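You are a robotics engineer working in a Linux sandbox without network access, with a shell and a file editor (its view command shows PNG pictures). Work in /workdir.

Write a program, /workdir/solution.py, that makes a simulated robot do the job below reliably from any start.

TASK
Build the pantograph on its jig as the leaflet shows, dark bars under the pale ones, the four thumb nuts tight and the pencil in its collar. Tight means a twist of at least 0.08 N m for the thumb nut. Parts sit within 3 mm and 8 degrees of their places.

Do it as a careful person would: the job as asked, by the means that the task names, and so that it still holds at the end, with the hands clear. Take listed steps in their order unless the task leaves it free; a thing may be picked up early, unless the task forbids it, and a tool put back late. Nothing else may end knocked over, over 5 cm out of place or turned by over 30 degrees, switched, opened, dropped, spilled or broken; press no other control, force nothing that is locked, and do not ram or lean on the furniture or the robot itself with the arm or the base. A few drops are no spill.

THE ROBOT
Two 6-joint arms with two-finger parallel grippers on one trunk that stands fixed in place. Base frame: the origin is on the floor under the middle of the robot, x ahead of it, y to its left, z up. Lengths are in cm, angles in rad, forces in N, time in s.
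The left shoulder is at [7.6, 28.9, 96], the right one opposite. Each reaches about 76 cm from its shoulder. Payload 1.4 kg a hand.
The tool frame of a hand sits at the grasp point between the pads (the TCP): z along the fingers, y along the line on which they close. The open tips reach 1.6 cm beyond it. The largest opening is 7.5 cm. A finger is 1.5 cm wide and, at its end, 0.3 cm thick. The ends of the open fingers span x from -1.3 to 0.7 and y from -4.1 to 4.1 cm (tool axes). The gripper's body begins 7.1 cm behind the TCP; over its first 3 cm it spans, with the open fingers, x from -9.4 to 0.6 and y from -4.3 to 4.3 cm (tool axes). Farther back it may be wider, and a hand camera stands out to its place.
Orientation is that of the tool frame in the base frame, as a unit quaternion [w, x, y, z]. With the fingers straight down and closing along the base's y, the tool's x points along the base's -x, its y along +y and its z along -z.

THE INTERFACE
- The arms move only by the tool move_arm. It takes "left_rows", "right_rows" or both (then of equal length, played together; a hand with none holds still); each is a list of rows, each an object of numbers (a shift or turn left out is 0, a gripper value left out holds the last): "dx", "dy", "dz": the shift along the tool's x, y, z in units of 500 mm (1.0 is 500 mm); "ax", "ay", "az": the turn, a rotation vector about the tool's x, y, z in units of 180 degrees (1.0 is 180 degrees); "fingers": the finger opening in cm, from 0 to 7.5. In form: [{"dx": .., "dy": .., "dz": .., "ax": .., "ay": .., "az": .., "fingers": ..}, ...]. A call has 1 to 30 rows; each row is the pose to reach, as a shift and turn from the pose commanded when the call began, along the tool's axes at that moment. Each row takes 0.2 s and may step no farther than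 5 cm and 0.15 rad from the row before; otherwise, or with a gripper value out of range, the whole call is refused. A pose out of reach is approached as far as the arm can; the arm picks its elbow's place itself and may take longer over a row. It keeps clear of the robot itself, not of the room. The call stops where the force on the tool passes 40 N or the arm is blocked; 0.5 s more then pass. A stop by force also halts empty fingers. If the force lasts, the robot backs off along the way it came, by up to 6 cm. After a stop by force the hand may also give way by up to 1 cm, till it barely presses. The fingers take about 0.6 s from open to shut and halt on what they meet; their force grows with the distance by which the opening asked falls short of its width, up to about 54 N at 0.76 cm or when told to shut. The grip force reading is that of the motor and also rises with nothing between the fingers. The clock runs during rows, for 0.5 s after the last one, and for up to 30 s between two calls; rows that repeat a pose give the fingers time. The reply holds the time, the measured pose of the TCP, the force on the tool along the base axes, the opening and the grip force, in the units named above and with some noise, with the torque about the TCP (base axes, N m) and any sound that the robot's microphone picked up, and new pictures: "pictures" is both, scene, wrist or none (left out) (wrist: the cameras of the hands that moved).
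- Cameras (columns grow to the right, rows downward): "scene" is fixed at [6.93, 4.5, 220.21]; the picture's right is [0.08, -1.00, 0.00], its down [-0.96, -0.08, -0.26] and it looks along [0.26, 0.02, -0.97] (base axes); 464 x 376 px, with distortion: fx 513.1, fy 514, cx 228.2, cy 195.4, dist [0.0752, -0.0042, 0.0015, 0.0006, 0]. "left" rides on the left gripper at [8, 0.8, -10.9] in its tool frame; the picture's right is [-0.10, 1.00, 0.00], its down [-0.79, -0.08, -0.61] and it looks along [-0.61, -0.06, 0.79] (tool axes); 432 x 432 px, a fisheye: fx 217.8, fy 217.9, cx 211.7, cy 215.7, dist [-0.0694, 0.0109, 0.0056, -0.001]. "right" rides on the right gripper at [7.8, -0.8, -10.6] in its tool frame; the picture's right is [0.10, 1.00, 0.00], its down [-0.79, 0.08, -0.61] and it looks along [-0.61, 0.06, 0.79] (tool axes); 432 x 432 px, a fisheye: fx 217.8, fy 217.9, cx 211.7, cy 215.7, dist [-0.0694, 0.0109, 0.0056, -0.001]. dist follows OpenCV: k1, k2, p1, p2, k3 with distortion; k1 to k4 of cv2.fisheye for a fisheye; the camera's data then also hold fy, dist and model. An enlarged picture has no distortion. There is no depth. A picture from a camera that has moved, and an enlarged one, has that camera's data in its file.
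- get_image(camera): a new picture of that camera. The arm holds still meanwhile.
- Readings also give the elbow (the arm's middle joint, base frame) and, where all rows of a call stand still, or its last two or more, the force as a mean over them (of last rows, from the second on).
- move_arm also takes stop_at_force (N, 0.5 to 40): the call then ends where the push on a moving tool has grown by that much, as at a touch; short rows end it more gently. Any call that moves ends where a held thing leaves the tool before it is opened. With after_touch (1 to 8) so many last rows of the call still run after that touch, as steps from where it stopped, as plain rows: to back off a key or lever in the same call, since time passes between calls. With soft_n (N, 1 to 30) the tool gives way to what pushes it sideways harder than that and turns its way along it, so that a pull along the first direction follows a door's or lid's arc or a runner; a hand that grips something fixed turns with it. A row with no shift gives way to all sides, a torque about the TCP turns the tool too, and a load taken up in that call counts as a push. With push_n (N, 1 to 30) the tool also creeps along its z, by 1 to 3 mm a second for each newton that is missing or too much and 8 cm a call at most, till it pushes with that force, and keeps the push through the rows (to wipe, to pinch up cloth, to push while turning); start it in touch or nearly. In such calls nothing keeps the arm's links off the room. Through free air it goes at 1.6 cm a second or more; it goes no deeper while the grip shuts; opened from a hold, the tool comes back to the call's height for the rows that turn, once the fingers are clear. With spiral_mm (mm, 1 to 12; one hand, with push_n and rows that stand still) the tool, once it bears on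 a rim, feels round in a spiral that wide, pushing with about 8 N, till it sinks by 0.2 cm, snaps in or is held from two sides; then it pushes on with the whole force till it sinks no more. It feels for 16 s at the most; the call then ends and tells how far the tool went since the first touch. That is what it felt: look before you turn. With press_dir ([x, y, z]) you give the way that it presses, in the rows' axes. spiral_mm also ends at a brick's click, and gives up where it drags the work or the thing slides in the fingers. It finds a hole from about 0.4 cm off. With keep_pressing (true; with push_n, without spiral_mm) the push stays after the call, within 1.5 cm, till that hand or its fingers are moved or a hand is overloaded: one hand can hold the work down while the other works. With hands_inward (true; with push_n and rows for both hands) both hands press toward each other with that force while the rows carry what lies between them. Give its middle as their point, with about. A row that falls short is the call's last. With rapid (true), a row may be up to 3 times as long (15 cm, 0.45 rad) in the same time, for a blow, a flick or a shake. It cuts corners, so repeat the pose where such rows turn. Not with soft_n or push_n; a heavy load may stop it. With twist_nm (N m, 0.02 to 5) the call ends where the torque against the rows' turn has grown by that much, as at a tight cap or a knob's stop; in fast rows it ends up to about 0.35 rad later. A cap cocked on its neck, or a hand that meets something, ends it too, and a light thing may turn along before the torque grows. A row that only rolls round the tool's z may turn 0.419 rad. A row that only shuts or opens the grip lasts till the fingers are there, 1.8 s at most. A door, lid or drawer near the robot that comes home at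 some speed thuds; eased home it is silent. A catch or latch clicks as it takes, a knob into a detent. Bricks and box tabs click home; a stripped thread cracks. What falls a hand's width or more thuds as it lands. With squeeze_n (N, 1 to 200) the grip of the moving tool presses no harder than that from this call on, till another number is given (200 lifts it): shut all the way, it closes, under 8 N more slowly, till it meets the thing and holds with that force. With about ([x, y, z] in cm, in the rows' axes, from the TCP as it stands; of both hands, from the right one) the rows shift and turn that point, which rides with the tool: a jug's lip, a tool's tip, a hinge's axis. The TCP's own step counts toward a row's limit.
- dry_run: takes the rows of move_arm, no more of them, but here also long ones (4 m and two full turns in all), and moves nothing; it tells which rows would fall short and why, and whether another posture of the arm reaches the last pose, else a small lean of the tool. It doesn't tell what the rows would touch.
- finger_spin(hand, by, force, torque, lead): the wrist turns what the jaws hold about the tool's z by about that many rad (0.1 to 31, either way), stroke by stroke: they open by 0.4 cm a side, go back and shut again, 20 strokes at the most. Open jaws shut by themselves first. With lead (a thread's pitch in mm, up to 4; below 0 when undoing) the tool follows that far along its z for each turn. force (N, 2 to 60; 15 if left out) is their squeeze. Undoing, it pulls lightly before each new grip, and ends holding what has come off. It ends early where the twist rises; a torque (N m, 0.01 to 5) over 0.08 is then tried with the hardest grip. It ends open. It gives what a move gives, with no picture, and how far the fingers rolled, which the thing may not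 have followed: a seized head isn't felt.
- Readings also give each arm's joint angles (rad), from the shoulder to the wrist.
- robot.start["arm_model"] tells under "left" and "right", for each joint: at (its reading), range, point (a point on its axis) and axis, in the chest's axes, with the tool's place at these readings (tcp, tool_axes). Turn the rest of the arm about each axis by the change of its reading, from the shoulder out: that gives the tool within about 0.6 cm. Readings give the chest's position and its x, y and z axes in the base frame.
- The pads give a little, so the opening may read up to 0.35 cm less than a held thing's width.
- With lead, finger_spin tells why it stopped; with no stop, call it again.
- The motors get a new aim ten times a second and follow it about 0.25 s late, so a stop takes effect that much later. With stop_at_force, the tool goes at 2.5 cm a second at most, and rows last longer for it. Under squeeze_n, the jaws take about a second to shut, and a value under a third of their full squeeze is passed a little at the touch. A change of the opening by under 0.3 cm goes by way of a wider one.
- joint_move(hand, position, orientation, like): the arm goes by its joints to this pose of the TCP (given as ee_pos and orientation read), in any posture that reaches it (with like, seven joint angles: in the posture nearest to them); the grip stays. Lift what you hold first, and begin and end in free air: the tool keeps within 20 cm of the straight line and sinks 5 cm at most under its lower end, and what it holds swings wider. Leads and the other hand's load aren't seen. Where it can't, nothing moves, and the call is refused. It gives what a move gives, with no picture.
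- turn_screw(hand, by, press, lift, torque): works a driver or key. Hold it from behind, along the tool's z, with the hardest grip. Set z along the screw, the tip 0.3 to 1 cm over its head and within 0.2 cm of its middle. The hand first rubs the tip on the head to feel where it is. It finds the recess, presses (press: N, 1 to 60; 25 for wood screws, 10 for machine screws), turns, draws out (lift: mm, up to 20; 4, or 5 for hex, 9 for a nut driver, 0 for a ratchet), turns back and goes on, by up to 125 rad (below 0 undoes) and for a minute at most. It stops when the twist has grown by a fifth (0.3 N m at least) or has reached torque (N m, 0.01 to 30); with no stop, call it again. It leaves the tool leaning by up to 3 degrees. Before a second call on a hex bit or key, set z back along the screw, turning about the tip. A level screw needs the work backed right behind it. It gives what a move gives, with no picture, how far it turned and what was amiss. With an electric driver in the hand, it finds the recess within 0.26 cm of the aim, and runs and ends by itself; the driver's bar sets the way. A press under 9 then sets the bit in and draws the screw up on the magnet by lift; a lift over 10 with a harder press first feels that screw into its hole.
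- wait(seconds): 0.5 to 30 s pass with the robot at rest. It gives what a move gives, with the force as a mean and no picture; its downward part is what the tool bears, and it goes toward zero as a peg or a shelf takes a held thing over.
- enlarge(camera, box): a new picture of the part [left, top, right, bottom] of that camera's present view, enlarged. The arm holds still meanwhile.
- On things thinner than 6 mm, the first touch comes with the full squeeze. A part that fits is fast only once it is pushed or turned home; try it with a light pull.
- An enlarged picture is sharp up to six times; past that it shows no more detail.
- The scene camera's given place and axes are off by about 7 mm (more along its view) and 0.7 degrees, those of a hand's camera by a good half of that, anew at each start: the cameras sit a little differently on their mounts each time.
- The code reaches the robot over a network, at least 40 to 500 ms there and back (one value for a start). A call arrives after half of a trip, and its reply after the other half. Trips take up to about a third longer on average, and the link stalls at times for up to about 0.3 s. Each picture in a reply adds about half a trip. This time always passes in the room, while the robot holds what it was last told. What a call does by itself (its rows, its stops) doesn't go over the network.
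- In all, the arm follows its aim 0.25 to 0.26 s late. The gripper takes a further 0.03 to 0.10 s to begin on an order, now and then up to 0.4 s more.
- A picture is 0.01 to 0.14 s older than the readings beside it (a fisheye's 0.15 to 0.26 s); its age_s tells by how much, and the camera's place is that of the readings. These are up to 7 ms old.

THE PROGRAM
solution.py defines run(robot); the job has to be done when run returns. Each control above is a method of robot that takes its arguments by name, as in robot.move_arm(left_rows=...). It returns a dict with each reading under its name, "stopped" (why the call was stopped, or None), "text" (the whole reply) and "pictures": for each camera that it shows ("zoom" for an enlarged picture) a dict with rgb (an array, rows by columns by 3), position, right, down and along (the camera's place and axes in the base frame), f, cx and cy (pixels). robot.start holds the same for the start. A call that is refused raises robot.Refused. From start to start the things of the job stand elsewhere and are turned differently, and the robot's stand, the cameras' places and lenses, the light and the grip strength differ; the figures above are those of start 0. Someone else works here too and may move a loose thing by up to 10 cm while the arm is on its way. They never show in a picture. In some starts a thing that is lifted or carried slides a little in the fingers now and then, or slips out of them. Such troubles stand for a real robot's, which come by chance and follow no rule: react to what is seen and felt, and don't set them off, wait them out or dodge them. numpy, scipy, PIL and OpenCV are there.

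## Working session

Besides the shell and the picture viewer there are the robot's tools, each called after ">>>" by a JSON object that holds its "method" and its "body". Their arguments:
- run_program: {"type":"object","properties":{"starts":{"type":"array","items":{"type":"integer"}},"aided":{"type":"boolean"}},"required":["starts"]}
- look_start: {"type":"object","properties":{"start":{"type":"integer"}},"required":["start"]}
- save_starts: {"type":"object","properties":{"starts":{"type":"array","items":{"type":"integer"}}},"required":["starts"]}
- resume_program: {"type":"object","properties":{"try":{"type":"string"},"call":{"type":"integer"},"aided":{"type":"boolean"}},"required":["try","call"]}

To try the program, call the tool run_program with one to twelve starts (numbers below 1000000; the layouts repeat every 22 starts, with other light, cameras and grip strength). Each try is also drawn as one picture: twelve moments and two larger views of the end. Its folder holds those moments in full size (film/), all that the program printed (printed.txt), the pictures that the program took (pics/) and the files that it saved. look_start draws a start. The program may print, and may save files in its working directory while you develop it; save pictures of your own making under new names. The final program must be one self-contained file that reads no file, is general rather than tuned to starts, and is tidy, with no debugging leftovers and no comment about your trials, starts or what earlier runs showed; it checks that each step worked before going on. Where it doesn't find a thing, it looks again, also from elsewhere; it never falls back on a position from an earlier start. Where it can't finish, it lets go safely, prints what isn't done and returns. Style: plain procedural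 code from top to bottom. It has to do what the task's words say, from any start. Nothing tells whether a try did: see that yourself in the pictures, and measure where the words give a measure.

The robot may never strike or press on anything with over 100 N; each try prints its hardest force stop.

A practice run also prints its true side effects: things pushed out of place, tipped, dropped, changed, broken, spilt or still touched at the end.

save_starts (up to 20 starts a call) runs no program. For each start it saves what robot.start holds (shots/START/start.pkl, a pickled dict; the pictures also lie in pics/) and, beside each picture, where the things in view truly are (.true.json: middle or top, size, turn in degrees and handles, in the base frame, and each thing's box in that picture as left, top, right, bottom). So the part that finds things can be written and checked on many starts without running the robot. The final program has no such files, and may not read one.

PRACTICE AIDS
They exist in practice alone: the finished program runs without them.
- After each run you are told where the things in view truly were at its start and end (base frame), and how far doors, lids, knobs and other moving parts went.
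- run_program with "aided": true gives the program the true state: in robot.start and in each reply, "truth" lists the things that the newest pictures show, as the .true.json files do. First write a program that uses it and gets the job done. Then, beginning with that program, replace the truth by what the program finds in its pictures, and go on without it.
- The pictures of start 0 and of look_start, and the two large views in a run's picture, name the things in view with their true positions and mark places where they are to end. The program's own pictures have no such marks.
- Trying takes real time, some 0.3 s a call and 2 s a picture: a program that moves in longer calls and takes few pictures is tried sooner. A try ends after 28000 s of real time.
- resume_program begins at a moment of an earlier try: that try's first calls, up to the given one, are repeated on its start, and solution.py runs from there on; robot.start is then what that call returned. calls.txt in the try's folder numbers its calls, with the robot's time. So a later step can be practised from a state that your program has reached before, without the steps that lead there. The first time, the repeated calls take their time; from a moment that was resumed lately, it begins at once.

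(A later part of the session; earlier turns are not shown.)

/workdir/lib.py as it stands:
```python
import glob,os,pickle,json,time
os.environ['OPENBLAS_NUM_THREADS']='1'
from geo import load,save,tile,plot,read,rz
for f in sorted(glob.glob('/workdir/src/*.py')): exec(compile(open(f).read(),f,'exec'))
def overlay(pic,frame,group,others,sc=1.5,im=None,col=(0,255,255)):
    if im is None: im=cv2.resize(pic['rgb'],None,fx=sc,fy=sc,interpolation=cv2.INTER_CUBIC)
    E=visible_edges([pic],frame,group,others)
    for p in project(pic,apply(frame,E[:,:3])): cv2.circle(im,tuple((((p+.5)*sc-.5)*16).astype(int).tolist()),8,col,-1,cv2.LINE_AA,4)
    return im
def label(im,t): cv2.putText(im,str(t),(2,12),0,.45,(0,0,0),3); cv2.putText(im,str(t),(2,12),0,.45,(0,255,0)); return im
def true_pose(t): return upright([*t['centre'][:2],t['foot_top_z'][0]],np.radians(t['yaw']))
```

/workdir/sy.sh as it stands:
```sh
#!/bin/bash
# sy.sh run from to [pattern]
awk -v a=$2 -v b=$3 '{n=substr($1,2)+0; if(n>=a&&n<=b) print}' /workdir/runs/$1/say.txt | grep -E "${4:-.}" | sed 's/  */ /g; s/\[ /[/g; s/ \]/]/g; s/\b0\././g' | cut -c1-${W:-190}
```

>>> {"method": "run_program", "body": {"starts": [154,155,157,161,163,164,166,167,168,175,194,171], "aided": true}}

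```text
start 154: the program ran to its end; ended at 1854 s after 970 calls; force stops 0; side effects: none; picture: runs/023_start154/film.png
truly, at the start (base frame, cm): pantograph jig middle [45.7, -3.0, 76.5], turned -90.0 degrees; pivot post middle [61.1, -36.0, 76.3], turned 0.0 degrees; pivot post middle [27.4, -21.7, 76.3], turned -33.0 degrees; pivot post middle [61.8, -16.8, 76.3], turned 169.0 degrees; pivot post middle [42.0, -26.7, 76.3], turned -129.0 degrees; long dark bar middle [39.1, 29.3, 75.7], turned 9.0 degrees; short dark bar middle [37.5, 39.2, 75.7], turned 9.0 degrees; short pale bar middle [40.0, 24.4, 75.7], turned 9.0 degrees; long pale bar middle [38.3, 34.2, 76.4], turned 9.0 degrees; red pencil stub middle [59.7, -26.3, 78.7], turned 117.0 degrees; thumb nut middle [30.1, -8.2, 74.7], turned 99.0 degrees; thumb nut middle [33.5, -25.5, 74.7], turned -172.0 degrees; thumb nut middle [48.8, -29.0, 74.7], turned -79.0 degrees; thumb nut middle [30.0, -2.9, 74.7], turned -134.0 degrees; bar rest middle [38.7, 31.8, 74.7], turned -81.0 degrees; pencil block middle [59.7, -26.4, 76.0], turned 117.0 degrees
truly, at the end (base frame, cm): pantograph jig middle [45.7, -3.0, 76.5], turned -90.0 degrees; pivot post middle [54.2, -3.0, 77.5], turned 0.0 degrees; pivot post middle [38.2, -3.0, 77.5], turned -180.0 degrees; pivot post middle [46.2, -10.8, 77.5], turned 178.0 degrees; long dark bar middle [46.2, 4.8, 77.9], turned -44.0 degrees; short dark bar middle [42.2, -6.8, 77.9], turned -44.0 degrees; short pale bar middle [42.2, 0.9, 78.5], turned 44.0 degrees; long pale bar middle [46.1, -10.7, 79.2], turned -136.0 degrees; red pencil stub middle [38.1, -18.5, 80.2], turned 128.0 degrees; thumb nut middle [46.2, 4.8, 79.5],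 turned 123.0 degrees; thumb nut middle [46.2, -10.8, 79.5], turned -151.0 degrees; thumb nut middle [54.2, -3.0, 79.5], turned -55.0 degrees; thumb nut middle [38.2, -3.0, 79.5], turned -135.0 degrees; bar rest middle [38.7, 31.8, 74.7], turned -81.0 degrees; address label middle [49.2, 54.5, 81.5], turned -90.0 degrees; label feeder middle [51.8, 54.5, 77.7], turned -90.0 degrees

start 155: the program ran to its end; ended at 2118 s after 946 calls; force stops 0; side effects: none; picture: runs/023_start155/film.png
truly, at the start (base frame, cm): pantograph jig middle [40.7, -3.0, 76.5], turned -90.0 degrees; pivot post middle [25.5, -27.3, 76.3], turned -58.0 degrees; pivot post middle [47.8, -25.1, 76.3], turned 74.0 degrees; pivot post middle [29.2, -36.6, 76.3], turned 64.0 degrees; pivot post middle [48.8, -35.1, 76.3], turned -142.0 degrees; long dark bar middle [41.1, 26.1, 75.7], turned -12.0 degrees; short dark bar middle [43.2, 35.9, 75.7], turned -12.0 degrees; short pale bar middle [40.1, 21.3, 75.7], turned -12.0 degrees; long pale bar middle [42.2, 31.0, 76.4], turned -12.0 degrees; red pencil stub middle [60.5, -27.8, 78.7], turned 69.0 degrees; thumb nut middle [34.0, -30.3, 74.7], turned -115.0 degrees; thumb nut middle [23.5, -1.2, 74.7], turned 13.0 degrees; thumb nut middle [30.0, -25.5, 74.7], turned 39.0 degrees; thumb nut middle [42.3, -32.7, 74.7], turned -157.0 degrees; pencil block middle [60.5, -27.9, 76.0], turned 69.0 degrees; bar rest middle [41.7, 28.6, 74.7], turned -102.0 degrees
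truly, at the end (base frame, cm): pantograph jig middle [40.7, -3.0, 76.5], turned -90.0 degrees; pivot post middle [41.2, -10.8, 77.5], turned -91.0 degrees; pivot post middle [41.2, 4.7, 77.5], turned 88.0 degrees; pivot post middle [49.2, -3.0, 77.5], turned 90.0 degrees; pivot post middle [33.2, -3.0, 77.5], turned -92.0 degrees; long dark bar middle [41.2, 4.7, 77.9], turned -44.0 degrees; short dark bar middle [37.2, -6.9, 77.9], turned -44.0 degrees; short pale bar middle [37.2, 0.9, 78.5], turned 44.0 degrees; long pale bar middle [41.1, -10.8, 79.2], turned -136.0 degrees; red pencil stub middle [33.2, -18.5, 80.2], turned 78.0 degrees; thumb nut middle [33.2, -3.0, 79.5], turned -90.0 degrees; thumb nut middle [49.2, -3.0, 79.5], turned -11.0 degrees; thumb nut middle [41.2, -10.8, 79.5], turned 53.0 degrees; thumb nut middle [41.2, 4.7, 79.5], turned -108.0 degrees; address label middle [44.2, 54.5, 81.5], turned -90.0 degrees; bar rest middle [41.7, 28.6, 74.7], turned -102.0 degrees

start 157: the program ran to its end; ended at 1636 s after 942 calls; force stops 0; side effects: none; picture: runs/023_start157/film.png
truly, at the start (base frame, cm): pantograph jig middle [40.7, -3.0, 76.5], turned -90.0 degrees; pivot post middle [23.9, -30.3, 76.3], turned -138.0 degrees; pivot post middle [39.2, -26.2, 76.3], turned -73.0 degrees; pivot post middle [32.1, -35.3, 76.3], turned 115.0 degrees; pivot post middle [22.5, -24.1, 76.3], turned -28.0 degrees; long dark bar middle [34.9, 26.8, 75.7], turned -3.0 degrees; short dark bar middle [35.5, 36.8, 75.7], turned -3.0 degrees; short pale bar middle [34.6, 21.8, 75.7], turned -3.0 degrees; long pale bar middle [35.2, 31.8, 76.4], turned -3.0 degrees; red pencil stub middle [50.0, -27.6, 78.7], turned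 84.0 degrees; thumb nut middle [25.7, -13.1, 74.7], turned 37.0 degrees; thumb nut middle [23.1, 3.1, 74.7], turned -71.0 degrees; thumb nut middle [58.7, -21.5, 74.7], turned 144.0 degrees; thumb nut middle [43.2, -28.5, 74.7], turned -26.0 degrees; pencil block middle [50.0, -27.6, 76.0], turned 84.0 degrees; bar rest middle [35.0, 29.3, 74.7], turned -93.0 degrees
truly, at the end (base frame, cm): pantograph jig middle [40.7, -3.0, 76.5], turned -90.0 degrees; pivot post middle [41.2, -10.8, 77.5], turned 179.0 degrees; pivot post middle [49.2, -3.0, 77.5], turned -90.0 degrees; pivot post middle [41.2, 4.8, 77.5], turned 178.0 degrees; pivot post middle [33.2, -3.0, 77.5], turned 88.0 degrees; long dark bar middle [41.2, 4.7, 77.9], turned -44.0 degrees; short dark bar middle [37.2, -6.9, 77.9], turned -44.0 degrees; short pale bar middle [37.2, 0.9, 78.5], turned -136.0 degrees; long pale bar middle [41.1, -10.8, 79.2], turned -136.0 degrees; red pencil stub middle [33.2, -18.6, 80.2], turned 110.0 degrees; thumb nut middle [33.2, -3.0, 79.5], turned 2.0 degrees; thumb nut middle [41.2, 4.8, 79.5], turned -49.0 degrees; thumb nut middle [41.2, -10.8, 79.5], turned 173.0 degrees; thumb nut middle [49.2, -3.0, 79.5], turned 7.0 degrees; bar rest middle [35.0, 29.3, 74.7], turned -93.0 degrees; address label middle [44.2, 54.5, 81.5], turned -90.0 degrees
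Trouble: nut 2 isn't where it was

start 161: the program ran to its end; ended at 1700 s after 892 calls; force stops 0; side effects: none; picture: runs/023_start161/film.png
truly, at the start (base frame, cm): pantograph jig middle [40.5, -2.0, 76.5], turned 84.0 degrees; pivot post middle [43.7, -34.3, 76.3], turned 64.0 degrees; pivot post middle [23.2, -25.4, 76.3], turned 20.0 degrees; pivot post middle [51.9, -36.1, 76.3], turned 162.0 degrees; pivot post middle [56.9, -9.0, 76.3], turned -131.0 degrees; long dark bar middle [39.7, 26.0, 75.7], turned 0.0 degrees; short dark bar middle [39.7, 36.0, 75.7], turned 0.0 degrees; short pale bar middle [39.7, 21.0, 75.7], turned 0.0 degrees; long pale bar middle [34.7, 41.8, 75.0], turned 6.0 degrees; red pencil stub middle [64.4, -27.7, 78.7], turned 78.0 degrees; thumb nut middle [41.0, -28.0, 74.7], turned 68.0 degrees; thumb nut middle [22.6, -18.5, 74.7], turned -136.0 degrees; thumb nut middle [33.7, -35.5, 74.7], turned 70.0 degrees; thumb nut middle [28.0, -28.2, 74.7], turned 143.0 degrees; address label middle [44.2, 54.5, 81.5], turned -90.0 degrees; bar rest middle [39.7, 28.5, 74.7], turned -90.0 degrees
truly, at the end (base frame, cm): pantograph jig middle [40.5, -2.0, 76.5], turned 83.0 degrees; pivot post middle [32.1, -1.1, 77.5], turned 174.0 degrees; pivot post middle [39.2, -9.6, 77.5], turned 83.0 degrees; pivot post middle [40.9, 5.8, 77.5], turned 172.0 degrees; pivot post middle [48.0, -2.8, 77.5], turned 172.0 degrees; long dark bar middle [39.2, -9.7, 77.9], turned -51.0 degrees; short dark bar middle [44.5, 1.5, 77.9], turned -51.0 degrees; short pale bar middle [43.6, -6.2, 78.5], turned -142.0 degrees; long pale bar middle [40.8, 5.8, 79.2], turned 38.0 degrees; red pencil stub middle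 [49.6, 12.7, 80.2], turned 115.0 degrees; thumb nut middle [32.1, -1.1, 79.5], turned 122.0 degrees; thumb nut middle [48.0, -2.8, 79.5], turned 146.0 degrees; thumb nut middle [40.9, 5.8, 79.5], turned 86.0 degrees; thumb nut middle [39.2, -9.6, 79.5], turned 166.0 degrees; address label middle [44.2, 54.5, 81.5], turned -90.0 degrees; bar rest middle [39.7, 28.5, 74.7], turned -90.0 degrees

start 163: the program ran to its end; ended at 2598 s after 1205 calls; force stops 0; side effects: none; picture: runs/023_start163/film.png
truly, at the start (base frame, cm): pantograph jig middle [45.7, -3.0, 76.5], turned -90.0 degrees; pivot post middle [28.1, -28.2, 76.3], turned -139.0 degrees; pivot post middle [45.7, -32.6, 76.3], turned 20.0 degrees; pivot post middle [40.4, -29.1, 76.3], turned 139.0 degrees; pivot post middle [47.1, -28.5, 76.3], turned -90.0 degrees; long dark bar middle [44.4, 25.1, 75.7], turned -7.0 degrees; short dark bar middle [45.6, 35.1, 75.7], turned -7.0 degrees; short pale bar middle [43.8, 20.2, 75.7], turned -7.0 degrees; long pale bar middle [50.4, 42.2, 75.0], turned -168.0 degrees; red pencil stub middle [62.9, -29.0, 78.7], turned 81.0 degrees; thumb nut middle [30.5, -36.2, 74.7], turned -47.0 degrees; thumb nut middle [36.0, -32.4, 74.7], turned -171.0 degrees; thumb nut middle [50.5, -37.2, 74.7], turned -177.0 degrees; thumb nut middle [53.5, -25.0, 74.7], turned -11.0 degrees; bar rest middle [44.7, 27.6, 74.7], turned -97.0 degrees; pencil block middle [62.9, -29.1, 76.0], turned 81.0 degrees
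truly, at the end (base frame, cm): pantograph jig middle [45.7, -3.0, 76.5], turned -90.0 degrees; pivot post middle [46.2, 4.7, 77.5], turned 180.0 degrees; pivot post middle [46.2, -10.8, 77.5], turned 90.0 degrees; pivot post middle [54.2, -3.0, 77.5], turned -180.0 degrees; pivot post middle [38.2, -3.0, 77.5], turned -91.0 degrees; long dark bar middle [46.2, 4.7, 77.9], turned -44.0 degrees; short dark bar middle [42.2, -6.9, 77.9], turned -44.0 degrees; short pale bar middle [42.2, 0.9, 78.5], turned 44.0 degrees; long pale bar middle [46.1, -10.8, 79.2], turned -136.0 degrees; red pencil stub middle [38.1, -18.5, 80.2], turned 96.0 degrees; thumb nut middle [46.2, 4.7, 79.5], turned 7.0 degrees; thumb nut middle [38.2, -3.0, 79.5], turned -25.0 degrees; thumb nut middle [46.2, -10.8, 79.5], turned -138.0 degrees; thumb nut middle [54.2, -3.0, 79.5], turned 7.0 degrees; bar rest middle [44.7, 27.6, 74.7], turned -97.0 degrees; address label middle [49.2, 54.5, 81.5], turned -90.0 degrees
Trouble: nut 3 doesn't go in
Trouble: nut 3 doesn't go in

start 164: the program ran to its end; ended at 1715 s after 998 calls; force stops 0; side effects: none; picture: runs/023_start164/film.png
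truly, at the start (base frame, cm): pantograph jig middle [45.7, -3.0, 76.5], turned -90.0 degrees; pivot post middle [54.3, -36.1, 76.3], turned 42.0 degrees; pivot post middle [33.0, -31.7, 76.3], turned -53.0 degrees; pivot post middle [65.1, -34.3, 76.3], turned -60.0 degrees; pivot post middle [58.9, -34.8, 76.3], turned 132.0 degrees; long dark bar middle [50.3, 25.8, 75.7], turned 8.0 degrees; short dark bar middle [48.9, 35.7, 75.7], turned 8.0 degrees; short pale bar middle [51.0, 20.9, 75.7], turned 8.0 degrees; long pale bar middle [49.6, 30.8, 76.4], turned 8.0 degrees; red pencil stub middle [49.7, -28.3, 78.7], turned 80.0 degrees; thumb nut middle [31.6, -25.1, 74.7], turned -138.0 degrees; thumb nut middle [30.7, -5.1, 74.7], turned 93.0 degrees; thumb nut middle [55.3, -40.0, 74.7], turned -84.0 degrees; thumb nut middle [37.9, -36.5, 74.7], turned -148.0 degrees; address label middle [49.2, 54.5, 81.5], turned -90.0 degrees; bar rest middle [50.0, 28.3, 74.7], turned -82.0 degrees
truly, at the end (base frame, cm): pantograph jig middle [45.7, -3.0, 76.5], turned -90.0 degrees; pivot post middle [46.2, 4.8, 77.5], turned 89.0 degrees; pivot post middle [54.2, -3.0, 77.5], turned -90.0 degrees; pivot post middle [38.2, -3.0, 77.5], turned -89.0 degrees; pivot post middle [46.2, -10.8, 77.5], turned 90.0 degrees; long dark bar middle [46.2, 4.7, 77.9], turned -44.0 degrees; short dark bar middle [42.2, -6.9, 77.9], turned -44.0 degrees; short pale bar middle [42.2, 0.9, 78.5], turned 44.0 degrees; long pale bar middle [46.2, -10.8, 79.2], turned -136.0 degrees; red pencil stub middle [38.2, -18.5, 80.2], turned 93.0 degrees; thumb nut middle [46.2, -10.8, 79.5], turned -129.0 degrees; thumb nut middle [54.2, -3.0, 79.5], turned 71.0 degrees; thumb nut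 middle [38.2, -3.0, 79.5], turned -20.0 degrees; thumb nut middle [46.2, 4.8, 79.5], turned -94.0 degrees; address label middle [49.2, 54.5, 81.5], turned -90.0 degrees; bar rest middle [50.0, 28.3, 74.7], turned -82.0 degrees
Trouble: nut 2 isn't where it was

start 166: the program ran to its end; ended at 1912 s after 923 calls; force stops 0; side effects: none; picture: runs/023_start166/film.png
truly, at the start (base frame, cm): pantograph jig middle [49.9, -19.2, 76.5], turned 87.0 degrees; pivot post middle [35.2, -45.2, 76.3], turned -138.0 degrees; pivot post middle [33.2, -19.7, 76.3], turned -57.0 degrees; pivot post middle [43.3, -41.6, 76.3], turned -120.0 degrees; pivot post middle [42.9, -47.6, 76.3], turned 155.0 degrees; long dark bar middle [51.4, 13.3, 75.7], turned 28.0 degrees; short dark bar middle [46.7, 22.1, 75.7], turned 28.0 degrees; short pale bar middle [53.8, 8.9, 75.7], turned 28.0 degrees; long pale bar middle [49.1, 17.7, 76.4], turned 28.0 degrees; red pencil stub middle [69.1, -47.2, 78.7], turned 115.0 degrees; thumb nut middle [66.1, -17.6, 74.7], turned 97.0 degrees; thumb nut middle [35.9, -53.9, 74.7], turned 3.0 degrees; thumb nut middle [30.8, -33.0, 74.7], turned 138.0 degrees; thumb nut middle [60.3, -47.0, 74.7], turned 75.0 degrees; address label middle [54.2, 39.5, 81.5], turned -90.0 degrees; label feeder middle [56.8, 39.5, 77.7], turned -90.0 degrees
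truly, at the end (base frame, cm): pantograph jig middle [49.9, -19.2, 76.5], turned 87.0 degrees; pivot post middle [57.4, -19.6, 77.5], turned -95.0 degrees; pivot post middle [49.1, -26.9, 77.5], turned -93.0 degrees; pivot post middle [49.8, -11.4, 77.5], turned -93.0 degrees; pivot post middle [41.5, -18.8, 77.5], turned 177.0 degrees; long dark bar middle [49.1, -26.9, 77.9], turned -47.0 degrees; short dark bar middle [53.6, -15.5, 77.9], turned 133.0 degrees; short pale bar middle [53.2, -23.2, 78.5], turned 42.0 degrees; long pale bar middle [49.8, -11.4, 79.2], turned 41.0 degrees; red pencil stub middle [58.1, -4.1, 80.2], turned 160.0 degrees; thumb nut middle [57.4, -19.6, 79.5], turned 97.0 degrees; thumb nut middle [41.5, -18.8, 79.5], turned 53.0 degrees; thumb nut middle [49.1, -26.9, 79.5], turned 146.0 degrees; thumb nut middle [49.8, -11.4, 79.5], turned 113.0 degrees; address label middle [54.2, 39.5, 81.5], turned -90.0 degrees; label feeder middle [56.8, 39.5, 77.7], turned -90.0 degrees

start 167: the program ran to its end; ended at 2318 s after 1058 calls; force stops 0; side effects: none; picture: runs/023_start167/film.png
truly, at the start (base frame, cm): pantograph jig middle [45.0, -14.3, 76.5], turned 79.0 degrees; pivot post middle [27.2, -18.7, 76.3], turned 6.0 degrees; pivot post middle [38.8, -46.4, 76.3], turned -49.0 degrees; pivot post middle [67.2, -43.7, 76.3], turned -178.0 degrees; pivot post middle [28.0, -38.4, 76.3], turned 20.0 degrees; long dark bar middle [40.1, 17.0, 75.7], turned 16.0 degrees; short dark bar middle [37.3, 26.6, 75.7], turned 16.0 degrees; short pale bar middle [41.5, 12.2, 75.7], turned 16.0 degrees; long pale bar middle [38.7, 21.8, 76.4], turned 16.0 degrees; red pencil stub middle [55.7, -39.2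, 78.7], turned 76.0 degrees; thumb nut middle [52.1, -48.5, 74.7], turned -93.0 degrees; thumb nut middle [26.2, -31.7, 74.7], turned 28.0 degrees; thumb nut middle [62.5, -39.7, 74.7], turned 150.0 degrees; thumb nut middle [61.5, -46.5, 74.7], turned 42.0 degrees; bar rest middle [39.4, 19.4, 74.7], turned -74.0 degrees; pencil block middle [55.7, -39.2, 76.0], turned 76.0 degrees
truly, at the end (base frame, cm): pantograph jig middle [45.0, -14.3, 76.5], turned 79.0 degrees; pivot post middle [43.1, -21.8, 77.5], turned -13.0 degrees; pivot post middle [36.7, -12.7, 77.5], turned -11.0 degrees; pivot post middle [52.4, -15.7, 77.5], turned 169.0 degrees; pivot post middle [45.9, -6.6, 77.5], turned 77.0 degrees; long dark bar middle [43.1, -21.8, 77.9], turned -55.0 degrees; short dark bar middle [49.1, -11.1, 77.9], turned -55.0 degrees; short pale bar middle [47.7, -18.8, 78.5], turned 34.0 degrees; long pale bar middle [46.0, -6.6, 79.2], turned 33.0 degrees; red pencil stub middle [55.3, -0.4, 80.2], turned 127.0 degrees; thumb nut middle [43.1, -21.8, 79.5], turned -65.0 degrees; thumb nut middle [36.7, -12.7, 79.5], turned 59.0 degrees; thumb nut middle [45.9, -6.6, 79.5], turned -176.0 degrees; thumb nut middle [52.4, -15.7, 79.5], turned 89.0 degrees; bar rest middle [39.4, 19.4, 74.7], turned -74.0 degrees; pencil block middle [55.9, -39.3, 76.0], turned 76.0 degrees
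Trouble: a pose is out of reach

start 168: the program ran to its end; ended at 2062 s after 1016 calls; force stops 0; side effects: none; picture: runs/023_start168/film.png
truly, at the start (base frame, cm): pantograph jig middle [45.7, -3.0, 76.5], turned -90.0 degrees; pivot post middle [41.9, -31.1, 76.3], turned -125.0 degrees; pivot post middle [53.3, -33.1, 76.3], turned 8.0 degrees; pivot post middle [68.6, -31.6, 76.3], turned -58.0 degrees; pivot post middle [61.3, -14.3, 76.3], turned -174.0 degrees; long dark bar middle [46.2, 27.7, 75.7], turned 14.0 degrees; short dark bar middle [43.7, 37.4, 75.7], turned 14.0 degrees; short pale bar middle [47.4, 22.9, 75.7], turned 14.0 degrees; long pale bar middle [44.8, 34.1, 76.4], turned -165.0 degrees; red pencil stub middle [59.1, -34.8, 78.7], turned 71.0 degrees; thumb nut middle [40.8, -37.8, 74.7], turned -17.0 degrees; thumb nut middle [66.8, -22.5, 74.7], turned -60.0 degrees; thumb nut middle [30.2, -3.8, 74.7], turned -128.0 degrees; thumb nut middle [41.9, -26.5, 74.7], turned -77.0 degrees; pencil block middle [59.1, -34.9, 76.0], turned 71.0 degrees; bar rest middle [45.6, 30.2, 74.7], turned -76.0 degrees
truly, at the end (base frame, cm): pantograph jig middle [45.7, -3.0, 76.5], turned -90.0 degrees; pivot post middle [54.2, -3.0, 77.5], turned -90.0 degrees; pivot post middle [46.2, -10.8, 77.5], turned 0.0 degrees; pivot post middle [38.2, -3.0, 77.5], turned 0.0 degrees; pivot post middle [46.2, 4.8, 77.5], turned 179.0 degrees; long dark bar middle [46.2, 4.8, 77.9], turned -44.0 degrees; short dark bar middle [42.2, -6.8, 77.9], turned -44.0 degrees; short pale bar middle [42.2, 0.9, 78.5], turned 44.0 degrees; long pale bar middle [46.1, -10.8, 79.2], turned -136.0 degrees; red pencil stub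 middle [38.2, -18.5, 80.2], turned 96.0 degrees; thumb nut middle [54.2, -3.0, 79.5], turned 22.0 degrees; thumb nut middle [38.2, -3.0, 79.5], turned -16.0 degrees; thumb nut middle [46.2, 4.8, 79.5], turned -78.0 degrees; thumb nut middle [46.2, -10.8, 79.5], turned -53.0 degrees; bar rest middle [45.6, 30.2, 74.7], turned -76.0 degrees; address label middle [49.2, 54.5, 81.5], turned -90.0 degrees

start 175: the program ran to its end; ended at 2274 s after 1054 calls; force stops 0; side effects: none; picture: runs/023_start175/film.png
truly, at the start (base frame, cm): pantograph jig middle [45.7, -3.0, 76.5], turned -90.0 degrees; pivot post middle [34.4, -29.9, 76.3], turned -124.0 degrees; pivot post middle [50.8, -25.1, 76.3], turned -97.0 degrees; pivot post middle [61.4, 0.6, 76.3], turned -160.0 degrees; pivot post middle [39.2, -29.9, 76.3], turned 163.0 degrees; long dark bar middle [46.5, 31.0, 75.7], turned 15.0 degrees; short dark bar middle [43.9, 40.7, 75.7], turned 15.0 degrees; short pale bar middle [47.8, 26.2, 75.7], turned 15.0 degrees; long pale bar middle [45.2, 35.9, 76.4], turned 15.0 degrees; red pencil stub middle [45.3, -29.2, 78.7], turned 95.0 degrees; thumb nut middle [39.7, -37.2, 74.7], turned 129.0 degrees; thumb nut middle [59.7, -29.6, 74.7], turned 84.0 degrees; thumb nut middle [60.9, -10.7, 74.7], turned -110.0 degrees; thumb nut middle [28.7, -27.0, 74.7], turned -48.0 degrees; pencil block middle [45.3, -29.3, 76.0], turned 95.0 degrees; bar rest middle [45.9, 33.4, 74.7], turned -75.0 degrees
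truly, at the end (base frame, cm): pantograph jig middle [45.7, -3.0, 76.5], turned -90.0 degrees; pivot post middle [46.2, -10.8, 77.5], turned 180.0 degrees; pivot post middle [46.2, 4.8, 77.5], turned 87.0 degrees; pivot post middle [38.2, -3.0, 77.5], turned -93.0 degrees; pivot post middle [54.2, -3.0, 77.5], turned 179.0 degrees; long dark bar middle [46.2, 4.8, 77.9], turned -44.0 degrees; short dark bar middle [42.2, -6.9, 77.9], turned -44.0 degrees; short pale bar middle [42.2, 0.9, 78.5], turned 44.0 degrees; long pale bar middle [46.2, -10.8, 79.2], turned -136.0 degrees; red pencil stub middle [38.3, -18.6, 80.2], turned 116.0 degrees; thumb nut middle [54.2, -3.0, 79.5], turned 177.0 degrees; thumb nut middle [46.2, 4.8, 79.5], turned 139.0 degrees; thumb nut middle [38.2, -3.0, 79.5], turned -76.0 degrees; thumb nut middle [46.2, -10.8, 79.5], turned -33.0 degrees; pencil block middle [45.3, -29.4, 76.0], turned 96.0 degrees; bar rest middle [45.9, 33.4, 74.7], turned -75.0 degrees
Trouble: the jig isn't where it was
Trouble: a pose is out of reach

start 194: the program ran to its end; ended at 2244 s after 1048 calls; force stops 0; side effects: none; picture: runs/023_start194/film.png
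truly, at the start (base frame, cm): pantograph jig middle [50.7, -3.0, 76.5], turned -90.0 degrees; pivot post middle [63.2, -30.6, 76.3], turned 132.0 degrees; pivot post middle [41.7, -27.2, 76.3], turned 141.0 degrees; pivot post middle [32.0, -36.8, 76.3], turned -144.0 degrees; pivot post middle [39.9, -37.6, 76.3], turned 40.0 degrees; long dark bar middle [51.3, 27.0, 75.7], turned -32.0 degrees; short dark bar middle [56.7, 35.4, 75.7], turned -32.0 degrees; short pale bar middle [48.6, 22.8, 75.7], turned -32.0 degrees; long pale bar middle [54.0, 31.2, 76.4], turned -32.0 degrees; red pencil stub middle [55.7, -31.1, 78.7], turned 115.0 degrees; thumb nut middle [35.2, 1.0, 74.7], turned -58.0 degrees; thumb nut middle [37.6, -25.8, 74.7], turned 88.0 degrees; thumb nut middle [75.5, -34.5, 74.7], turned -123.0 degrees; thumb nut middle [35.8, -7.5, 74.7], turned -161.0 degrees; pencil block middle [55.7, -31.2, 76.0], turned 115.0 degrees; bar rest middle [52.7, 29.1, 74.7], turned -122.0 degrees
truly, at the end (base frame, cm): pantograph jig middle [50.7, -3.0, 76.5], turned -90.0 degrees; pivot post middle [43.2, -3.0, 77.5], turned 88.0 degrees; pivot post middle [51.2, -10.8, 77.5], turned 180.0 degrees; pivot post middle [51.2, 4.7, 77.5], turned -88.0 degrees; pivot post middle [59.2, -3.0, 77.5], turned 89.0 degrees; long dark bar middle [51.2, 4.7, 77.9], turned -44.0 degrees; short dark bar middle [47.2, -6.9, 77.9], turned -44.0 degrees; short pale bar middle [47.2, 0.9, 78.5], turned -136.0 degrees; long pale bar middle [51.2, -10.8, 79.2], turned -136.0 degrees; red pencil stub middle [43.2, -18.6, 80.2], turned 136.0 degrees; thumb nut middle [51.2, 4.7, 79.5], turned -39.0 degrees; thumb nut middle [51.2, -10.8, 79.5], turned 76.0 degrees;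 thumb nut middle [43.2, -3.0, 79.5], turned -2.0 degrees; thumb nut middle [59.2, -3.0, 79.5], turned -176.0 degrees; address label middle [54.2, 54.5, 81.5], turned -90.0 degrees; bar rest middle [52.7, 29.1, 74.7], turned -122.0 degrees

start 171: the program ran to its end; ended at 2471 s after 1256 calls; force stops 0; side effects: none; picture: runs/023_start171/film.png
truly, at the start (base frame, cm): pantograph jig middle [52.4, -14.5, 76.5], turned -91.0 degrees; pivot post middle [38.1, -23.2, 76.3], turned -94.0 degrees; pivot post middle [57.2, -47.7, 76.3], turned 145.0 degrees; pivot post middle [68.7, -26.2, 76.3], turned -48.0 degrees; pivot post middle [42.4, -47.6, 76.3], turned -146.0 degrees; long dark bar middle [55.6, 20.5, 75.7], turned 24.0 degrees; short dark bar middle [51.6, 29.6, 75.7], turned 24.0 degrees; short pale bar middle [57.6, 15.9, 75.7], turned 24.0 degrees; long pale bar middle [53.6, 25.0, 76.4], turned 24.0 degrees; red pencil stub middle [66.6, -39.7, 78.7], turned 100.0 degrees; thumb nut middle [36.2, -17.2, 74.7], turned 1.0 degrees; thumb nut middle [53.6, -38.4, 74.7], turned -147.0 degrees; thumb nut middle [74.4, -38.0, 74.7], turned -179.0 degrees; thumb nut middle [65.0, -48.4, 74.7], turned -125.0 degrees; address label middle [59.2, 44.5, 81.5], turned -90.0 degrees; bar rest middle [54.6, 22.8, 74.7], turned -66.0 degrees
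truly, at the end (base frame, cm): pantograph jig middle [52.4, -14.5, 76.5], turned -91.0 degrees; pivot post middle [53.0, -6.8, 77.5], turned -91.0 degrees; pivot post middle [60.9, -14.6, 77.5], turned 179.0 degrees; pivot post middle [44.9, -14.4, 77.5], turned -93.0 degrees; long dark bar middle [53.0, -6.8, 77.9], turned -45.0 degrees; short dark bar middle [48.9, -18.3, 77.9], turned 135.0 degrees; short pale bar middle [49.0, -10.6, 78.5], turned -137.0 degrees; long pale bar middle [52.8, -22.3, 79.2], turned -137.0 degrees; red pencil stub middle [44.7, -29.8, 80.2], turned 101.0 degrees; thumb nut middle [53.0, -6.8, 79.5], turned 14.0 degrees; thumb nut middle [60.9, -14.6, 79.5], turned -121.0 degrees; thumb nut middle [44.9, -14.4, 79.5], turned -180.0 degrees; thumb nut middle [52.8, -22.3, 79.5], turned -98.0 degrees; address label middle [59.2, 44.5, 81.5], turned -90.0 degrees; bar rest middle [54.6, 22.8, 74.7], turned -66.0 degrees; label feeder middle [61.8, 44.5, 77.7], turned -90.0 degrees
Trouble: nut 2 isn't where it was
Trouble: nut 2 isn't where it was
Trouble: nut 2 isn't where it was
Trouble: nut 2 can't be reached
Trouble: nut 2 isn't where it was
Trouble: nut 2 can't be reached
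Trouble: nut 2 isn't where it was
Trouble: nut 2 can't be reached
Trouble: nut 2 isn't where it was
Trouble: nut 2 can't be reached
```

```bash
cd /workdir; cp -r src tmp/src_023; grep -E "NOTE" runs/023_start*/say.txt | cut -c6-260 | tail; echo; W=170 ./sy.sh 023_start171 600 1300 "TROUBLE|nut 2" | grep -v "turned" | head -42
```

```text
023_start167/say.txt:[352 676s] NOTE ["right hand out of reach, approached as far as the arm can: row 2 (row 2: the arm would meet the robot's body; short by 0.5 cm and 0.0 rad)"]
023_start175/say.txt:[644 1328s] NOTE ["right hand out of reach, approached as far as the arm can: row 2 (row 2: the arm would meet the robot's body; short by 0.3 cm and 0.0 rad)"]

[970 1840s] PLAN ('nut', ('base',)) ('nut 2', 'right', 18) 54.6 tilt 54.0 [.185 1.047 1.727] [46. -4. 76. . . .]
[973 1863s] obs r nut 2 met [.8 .81 .81] d [.01 -.04 .05] [.1 -. .7] chi .7 at [76.01 -37.61 74.]
[975 1866s] obs r nut 2 UNSEEN met [. . .] d [. . .] [-. -. -.] chi .0 at [76.01 -37.61 74.]
[975 1866s] TROUBLE nut 2 isn't where it was
[986 1880s] obs r nut 2 met [.73] d [.07 -.15 .17] [.2 -.1 .] chi 1.0 at [76.05 -37.65 74.]
[986 1880s] ident r nut 2 | nut True [75.8 -37.8 75.] [.73 .56 .54] [76.1 -37.6 74.] [108. .] ([74.4, -38.0], [74.0, 75.4], -179.0, 0)
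[986 1880s] PLAN ('nut', ('base',)) ('nut 2', 'right', 18) 71.7 tilt 54.0 [.185 1.047 1.727] [46. -4. 76. . . .]
[989 1906s] obs r nut 2 met [.8 .8 .8] d [.08 . .04] [. -. .4] chi .9 at [76.05 -37.62 74.]
[991 1909s] obs r nut 2 UNSEEN met [. . .] d [. -. -.] [. -. -.] chi .0 at [76.05 -37.62 74.]
[991 1909s] TROUBLE nut 2 isn't where it was
[1002 1924s] obs r nut 2 met [.72] d [.08 -.14 .18] [.1 -. -.1] chi 1.1 at [76.06 -37.64 74.]
[1002 1924s] ident r nut 2 | nut True [75.8 -37.8 75.] [.72 .55 .54] [76.1 -37.6 74.] [108. .] ([74.4, -38.0], [74.0, 75.4], -179.0, 0)
[1002 1924s] PLAN ('nut', ('base',)) ('nut 2', 'right', 18) 73.2 tilt 54.0 [.185 1.047 1.727] [46. -4. 76. . . .]
[1005 1950s] obs r nut 2 met [.92 .92 .92] d [.05 .07 .06] [. -. .7] chi .6 at [76.05 -37.62 74.]
[1007 1953s] obs r nut 2 UNSEEN met [. . .] d [. . .] [-. . -.] chi .0 at [76.05 -37.62 74.]
[1007 1953s] TROUBLE nut 2 isn't where it was
[1018 1966s] obs r nut 2 met [.74] d [.13 -.05 .27] [.2 -.1 -.3] chi 1.3 at [76.06 -37.63 74.]
[1018 1966s] ident r nut 2 | nut True [75.8 -37.8 75.] [.74 .57 .56] [76.1 -37.6 74.] [108. .] ([74.4, -38.0], [74.0, 75.4], -179.0, 0)
[1018 1966s] PLAN ('nut', ('base',)) ('nut 2', 'right', 18) 74.6 tilt 54.0 [.185 1.047 1.727] [46. -4. 76. . . .]
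[1018 1966s] TROUBLE nut 2 can't be reached
[1021 1994s] obs r nut 2 met [.87 .87 .87] d [.05 -. .04] [. . .3] chi .7 at [76.06 -37.6 74.]
[1023 1997s] obs r nut 2 UNSEEN met [. . .] d [. . .] [-. -. -.] chi .0 at [76.06 -37.6 74.]
[1023 1997s] TROUBLE nut 2 isn't where it was
[1034 2010s] obs r nut 2 met [.72] d [.15 -.06 .26] [.2 -.1 -.1] chi 1.3 at [76.06 -37.6 74.]
[1034 2010s] ident r nut 2 | nut True [75.8 -37.8 75.] [.72 .56 .54] [76.1 -37.6 74.] [108. .] ([74.4, -38.0], [74.0, 75.4], -179.0, 0)
[1034 2010s] PLAN ('nut', ('base',)) ('nut 2', 'right', 18) 76.1 tilt 54.0 [.185 1.047 1.727] [46. -4. 76. . . .]
[1034 2010s] TROUBLE nut 2 can't be reached
[1037 2038s] obs r nut 2 met [.91 .91 .91] d [.02 .11 .05] [. -.1 .5] chi .6 at [76.04 -37.59 74.]
[1039 2041s] obs r nut 2 UNSEEN met [. . .] d [. . .] [-. . .] chi .0 at [76.04 -37.59 74.]
[1039 2041s] TROUBLE nut 2 isn't where it was
[1050 2055s] obs r nut 2 met [.73] d [-.16 .15 .22] [.2 .1 -.5] chi .9 at [76.06 -37.62 74.]
[1050 2055s] ident r nut 2 | nut True [76. -37.5 75.] [.73 .54 .54] [76.1 -37.6 74.] [71. .] ([74.4, -38.0], [74.0, 75.4], -179.0, 0)
[1050 2055s] PLAN ('nut', ('base',)) ('nut 2', 'right', 23) 54.8 tilt 54.0 [-.449 .964 1.727] [46. -4. 76. . . .]
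[1050 2055s] TROUBLE nut 2 can't be reached
[1053 2083s] obs r nut 2 met [.92 .92 .91] d [.07 .06 .01] [.1 -. -.6] chi .9 at [76.04 -37.59 74.]
[1055 2086s] obs r nut 2 UNSEEN met [. . .] d [. . .] [-. . .] chi .0 at [76.04 -37.59 74.]
[1055 2086s] TROUBLE nut 2 isn't where it was
[1066 2100s] obs r nut 2 met [.73] d [-.14 .01 .23] [.2 .1 -.4] chi 1.1 at [75.96 -37.64 74.]
[1066 2100s] ident r nut 2 | nut True [75.8 -37.5 75.] [.73 .56 .55] [76. -37.6 74.] [72. .] ([74.4, -38.0], [74.0, 75.4], -179.0, 0)
[1066 2100s] PLAN ('nut', ('base',)) ('nut 2', 'right', 12) 61.4 tilt 53.0 [-.266 .992 1.752] [46. -4. 76. . . .]
[1066 2100s] TROUBLE nut 2 can't be reached
[1069 2126s] obs r nut 2 met [.86 .86 .86] d [. .08 .06] [.1 -. .7] chi .7 at [75.95 -37.61 74.]
```

```bash
cd /workdir && grep -n "TROUBLE" runs/023_start163/say.txt runs/023_start175/say.txt runs/023_start167/say.txt | cut -c1-120; W=170 ./sy.sh 023_start163 500 1150 "TROUBLE|PLAN.*nut 3|sunk" | tail -22
```

```text
runs/023_start163/say.txt:563:[909 1964s] TROUBLE nut 3 doesn't go in
runs/023_start163/say.txt:642:[1027 2197s] TROUBLE nut 3 doesn't go in
runs/023_start175/say.txt:74:[105 210s] TROUBLE the jig isn't where it was
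runs/023_start175/say.txt:397:[644 1328s] TROUBLE a pose is out of reach
runs/023_start167/say.txt:247:[352 676s] TROUBLE a pose is out of reach
[562 1169s] sunk 0 [.08 .14] lag [-.1 -.3 .1 -.8 -.2 -.5] F [-.8, .1, .1] w 2.05 ([46.2, 4.8], [79.4, 80.8], 10.0, 0)
[688 1477s] sunk 0 [.03 .11] lag [.1 .8 .4 -.9 .5 -.2] F [-1.0, -.1, 3.1] w 2.0 ([46.2, -10.8], [79.4, 80.9], -137.0, 1)
[782 1708s] PLAN ('nut', ('base',)) ('nut 3', 'right', 35) 2.9 tilt 35.0 [-.354 -. 1.822] None
[809 1767s] sunk 0 [.64 .54] lag [-.5 1.8 .7 -.4 -1.7 .1] F [-1.0, 1.0, 4.7] w 2.08 ([38.7, -2.7], [79.2, 81.8], -43.0, 58)
[827 1801s] sunk 0 [.6 .41] lag [-.4 1.8 .9 -.6 -1.6 -.] F [-.8, 1.1, 4.5] w 2.08 ([38.7, -2.6], [78.9, 81.5], -43.0, 57)
[858 1861s] sunk 0 [.28 .67] lag [-. 2. .7 -2.2 -1.9 -.4] F [-2.2, -.9, 6.1] w 2.08 ([38.5, -3.2], [79.3, 81.9], -41.0, 58)
[873 1890s] sunk 0 [.73 .52] lag [-.3 1.8 .8 -.4 -1.8 .1] F [-.9, .0, 5.1] w 2.08 ([38.8, -2.6], [79.1, 81.8], -42.0, 57)
[892 1928s] sunk 0 [.68 .54] lag [-.4 2.1 .6 -. -1.4 .] F [.3, 1.3, 4.2] w 2.08 ([38.8, -2.7], [79.2, 81.8], -43.0, 56)
[908 1960s] sunk 0 [.24 .66] lag [-.3 1.8 .8 -1.6 -2. -.2] F [-2.6, -.9, 5.7] w 2.08 ([38.5, -3.2], [79.3, 81.9], -41.0, 57)
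[909 1964s] TROUBLE nut 3 doesn't go in
[932 2010s] sunk 0 [.55 .61] lag [-.6 1.7 .8 -.8 -2.4 -.1] F [-.9, .3, 4.3] w 2.08 ([38.7, -2.8], [79.2, 81.9], -40.0, 57)
[949 2044s] sunk 0 [.45 .64] lag [-.5 1.8 .9 -.9 -2.2 .1] F [-1.2, .6, 3.7] w 2.08 ([38.6, -2.8], [79.2, 81.9], -41.0, 57)
[965 2076s] sunk 0 [.76 .51] lag [-.3 1.8 .9 -.3 -1.6 .1] F [-.6, 1.1, 4.6] w 2.08 ([38.8, -2.6], [79.1, 81.8], -41.0, 56)
[991 2125s] sunk 0 [.63 .54] lag [. 1.8 .9 -.5 -1.7 .1] F [-.3, 1.0, 4.7] w 2.08 ([38.7, -2.6], [79.1, 81.8], -40.0, 56)
[1008 2158s] sunk 0 [.65 .53] lag [-.7 1.8 .9 -.6 -2.2 .] F [-2.4, -1.0, 5.7] w 2.08 ([38.8, -2.7], [79.1, 81.8], -40.0, 57)
[1026 2192s] sunk 0 [.23 .63] lag [-.4 2. .8 -1.5 -1.9 -.3] F [-1.5, .1, 5.5] w 2.08 ([38.4, -3.3], [79.2, 81.9], -40.0, 56)
[1027 2197s] TROUBLE nut 3 doesn't go in
[1049 2245s] PLAN ('nut', ('base',)) ('nut 3', 'left', 1) .2 tilt 8.0 [.193 -. 2.011] None
[1074 2292s] sunk 0 [.03 .06] lag [.1 -.3 .3 -.9 .2 -.2] F [.8, -1.2, 2.4] w 1.94 ([38.2, -3.0], [79.4, 80.8], -24.0, 0)
```

```bash
cd /workdir && W=170 ./sy.sh 023_start171 1066 1140 "TROUBLE|nut 2|home" | head -16; W=170 ./sy.sh 023_start171 0 100 "ident.*(pencil|nut 2|jig)"; echo; W=170 ./sy.sh 023_start163 0 800 "nut 3" | head -20; echo;  W=170 ./sy.sh 023_start175 96 110 . ; W=170 ./sy.sh 023_start175 632 645 . ;  W=170 ./sy.sh 023_start167 342 353 .; python3 ov.py 023_start171 4 0.6 r972 973:nut r975 r986
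```

```text
[1066 2100s] obs r nut 2 met [.73] d [-.14 .01 .23] [.2 .1 -.4] chi 1.1 at [75.96 -37.64 74.]
[1066 2100s] ident r nut 2 | nut True [75.8 -37.5 75.] [.73 .56 .55] [76. -37.6 74.] [72. .] ([74.4, -38.0], [74.0, 75.4], -179.0, 0)
[1066 2100s] PLAN ('nut', ('base',)) ('nut 2', 'right', 12) 61.4 tilt 53.0 [-.266 .992 1.752] [46. -4. 76. . . .]
[1066 2100s] TROUBLE nut 2 can't be reached
[1069 2126s] obs r nut 2 met [.86 .86 .86] d [. .08 .06] [.1 -. .7] chi .7 at [75.95 -37.61 74.]
[1071 2130s] obs r nut 2 STRAY1 met [.58 .73 .79] d [.07 .03 .02] [-.2 .1 -2.7] chi .6 at [75.94 -37.54 74.]
[1073 2132s] obs r nut 2 STRAY1 met [.57 .66 .71] d [.19 -.58 -.12] [-.4 .1 -2.] chi 2.1 at [76.43 -37.54 73.99]
[1077 2139s] home right 4 nudges 5.0 from [.07 .07 -1.02] to [-.23 -.03 -.6] [.4 3.7 -.]
[1080 2143s] obs r nut 2 met [.65 .67 .71] d [-.03 .15 .03] [.1 .2 .] chi .7 at [76.01 -37.43 75.74]
[1084 2151s] obs r nut 2 met [.63 .66 .7] d [-.04 .1 .01] [. . .] chi .6 at [44.92 -4.81 79.23]
[1090 2159s] obs r nut 2 met [.7 .7 .73] d [.04 .21 .01] [. .1 .1] chi 1.3 at [45.77 -4.06 76.]
[1090 2159s] PLAN ('nut', ('base',)) ('nut 2', 'right', 1) .2 tilt 8.0 [-.097 .167 2.011] None
[1093 2167s] obs r nut 2 met [.79 .8 .8] d [-.23 .21 .11] [-. -.1 -.1] chi 2.5 at [45.68 -4.27 76.]
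[1095 2170s] obs r nut 2 met [.71 .71 .72] d [-.04 .1 .12] [-. -. -.] chi 1.0 at [45.67 -4.27 76.]
[1097 2172s] obs r nut 2 met [.67 .68 .69] d [-.1 .11 .14] [.1 -.2 -.1] chi 1.8 at [45.67 -4.28 76.]
[1098 2175s] home right 1 nudges .8 from [-.15 -.21 -.09] to [.03 .02 -.1] [.6 . -.2]
[7 11s] ident l jig | jig True [50.8 -12. 76.] [.76 .36] [54.1 -13.6 74.] [-89. .] ([52.4, -14.5], [74.0, 78.9], -91.0, 0)
[41 67s] ident r pencil | pencil in block True [69.2 -39.2 80.5] [.86] [68.4 -39.4 74.] [4. .] ([66.6, -39.7], [74.5, 83.0], 100.0, 1)
[43 67s] ident r nut 2 | nut True [76. -37.5 75.] [.76 .61 .59] [76.1 -37.5 74.] [107. .] ([74.4, -38.0], [74.0, 75.4], -179.0, 0)

[46 86s] obs r nut 3 met [.73] d [.31 .11 .07] [4.3 .1 -2.8] chi 1.4 at [36.8 -32.72 74.59]
[46 86s] ident r nut 3 | nut True [36.2 -32.8 75.] [.73 .72 .66] [36.8 -32.7 74.6] [-173. 57.] ([36.0, -32.4], [74.0, 75.4], -171.0, 0)
[782 1708s] PLAN ('nut', ('base',)) ('nut 3', 'right', 35) 2.9 tilt 35.0 [-.354 -. 1.822] None
[785 1716s] obs r nut 3 met [.37 .42 .46] d [.03 .02 .09] [-.6 . .3] chi 1.1 at [36.87 -32.71 74.58]
[787 1721s] obs r nut 3 met [.48 .49 .46] d [.17 -.02 .08] [-. -.2 -.1] chi 1.2 at [36.87 -32.71 74.58]
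[789 1724s] obs r nut 3 met [.44 .46 .42] d [.08 -.01 .12] [.1 -.1 -.1] chi .9 at [36.87 -32.71 74.58]
[792 1729s] obs r nut 3 met [.38 .4 .43] d [.01 . .06] [.1 -.1 -.] chi .4 at [36.83 -32.7 77.74]
[796 1740s] obs r nut 3 met [.37 .41 .35] d [. . .14] [.1 -.3 .] chi 1.2 at [37.7 -3.6 83.01]

[97 194s] home right 5 nudges 6.5 from [.05 .04 .67] to [.3 .15 -.28] [.2 -.1 .1]
[98 194s] obs r jig STRAY1 met [.86 .86 .86] d [-.18 .52 -.02] [.4 -.1 -.1] chi 3.2 at [45.1 -2.93 74.]
[99 198s] lowered (0, 0) [-.769 -.247 .035 -.003 .008 -.001] lag [-.1 . 1.1 -.4 -.2 .2] F [2.5, .6, 4.5] w 1.49
[100 200s] stage 0 [.73 .34] lag [-.2 3.9 -3.7 1.2 .4 -.4] F [-4.9, -2.4, 8.9] w 1.49
[102 205s] obs r jig STRAY2 met [.06 .09 .86] d [.27 -.74 -1.08] [-2.2 -1.1 -.1] chi 10.1 at [45.08 -2.73 73.95]
[102 205s] sunk 0 [.79 .72] lag [-.2 3.9 -3.5 . .3 -.2] F [-11.4, -5.8, 12.7] w 1.49 ([53.5, -3.4], [76.0, 80.6], -90.0, 1)
[105 210s] obs r jig UNSEEN met [.08 .26 .75] d [-.01 .18 .04] [.2 .3 .1] chi 4.2 at [45.08 -2.73 73.95]
[105 210s] TROUBLE the jig isn't where it was
[110 222s] obs r jig met [.74 .74 .74] d [.11 -.19 .15] [.5 .2 .1] chi 4.7 at [45.06 -2.82 73.93]
[632 1302s] home right 2 nudges .5 from [.11 -.16 .47] to [.04 -.12 .11] [.1 . -.3]
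[634 1308s] turned .56 .03 [-.15 -.18 -.06] lag [.2 -.9 -. -1.2 .8 2.4] F [2.8, .7, -.5] w 1.94 [.02, .05, .39] 34.9 ([54.2, -3.0], [78.9, 80.3], 171.0, 1)
[637 1312s] obs r jig met [.47 .47 .47] d [-.07 .11 .15] [.1 .1 -.] chi 1.3 at [44.79 -3.08 73.95]
[638 1312s] obs r nut 2 met [.86 .85 .86] d [-.07 .1 .14] [. -. .] chi 1.0 at [53.3 -3.22 78.79]
[638 1312s] confirm nut 2 [.07 -.57] ([54.2, -3.0], [78.8, 80.2], 177.0, 0)
[638 1312s] PLAN ('nut', ('left',)) ('nut 3', 'right', 2) 1.1 tilt 16.0 [-.204 .204 2.04] None
[640 1321s] obs r jig met [.58 .59 .59] d [.13 .05 .02] [-.1 . -.1] chi 1.6 at [44.8 -3.1 73.95]
[641 1321s] obs r nut 3 met [.75 .72 .76] d [-.16 .06 .22] [-.1 -.1 1.6] chi 1.6 at [27.6 -27.12 74.]
[643 1326s] obs r nut 3 met [.77 .78 .78] d [-.11 .07 .14] [.1 -. -1.6] chi 1.2 at [27.59 -27.12 74.]
[644 1328s] NOTE ["right hand out of reach, approached as far as the arm can: row 2 (row 2: the arm would meet the robot's body; short by .3 cm and .0 rad)"]
[644 1328s] TROUBLE a pose is out of reach
[342 659s] obs r jig met [.59 .6 .6] d [-.06 -.13 .01] [-.1 -. -.2] chi 2.9 at [43.88 -14.71 73.99]
[343 659s] obs r short pale bar met [.78 .78 .78] d [-.13 -.01 .04] [. -. -.2] chi 1.7 at [46.53 -19.25 78.18]
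[343 659s] confirm short pale bar [.08 -.] ([47.6, -18.8], [78.2, 78.8], 34.0, 0)
[343 659s] PLAN ('long pale bar', ('apex', 'right', 'ring')) ('long pale bar', 'right', 3) 3.4 tilt 22.0 [-8.762 . 1.75] None
[345 666s] obs r jig met [.64 .64 .64] d [-.15 .05 .] [. .2 -.1] chi .9 at [43.86 -14.71 73.99]
[346 666s] obs r long pale bar met [.66 .67 .67] d [.03 -.05 .06] [.8 .2 -.] chi 1.6 at [37.72 21.48 75.4]
[348 666s] ends long pale bar 2 [.76 .39 .33 .48 .37 .33]
[351 673s] obs r long pale bar met [.75 .75 .75] d [-.03 .07 .03] [.1 . .] chi .9 at [37.72 21.48 75.4]
[352 676s] NOTE ["right hand out of reach, approached as far as the arm can: row 2 (row 2: the arm would meet the robot's body; short by .5 cm and .0 rad)"]
[352 676s] TROUBLE a pose is out of reach
```

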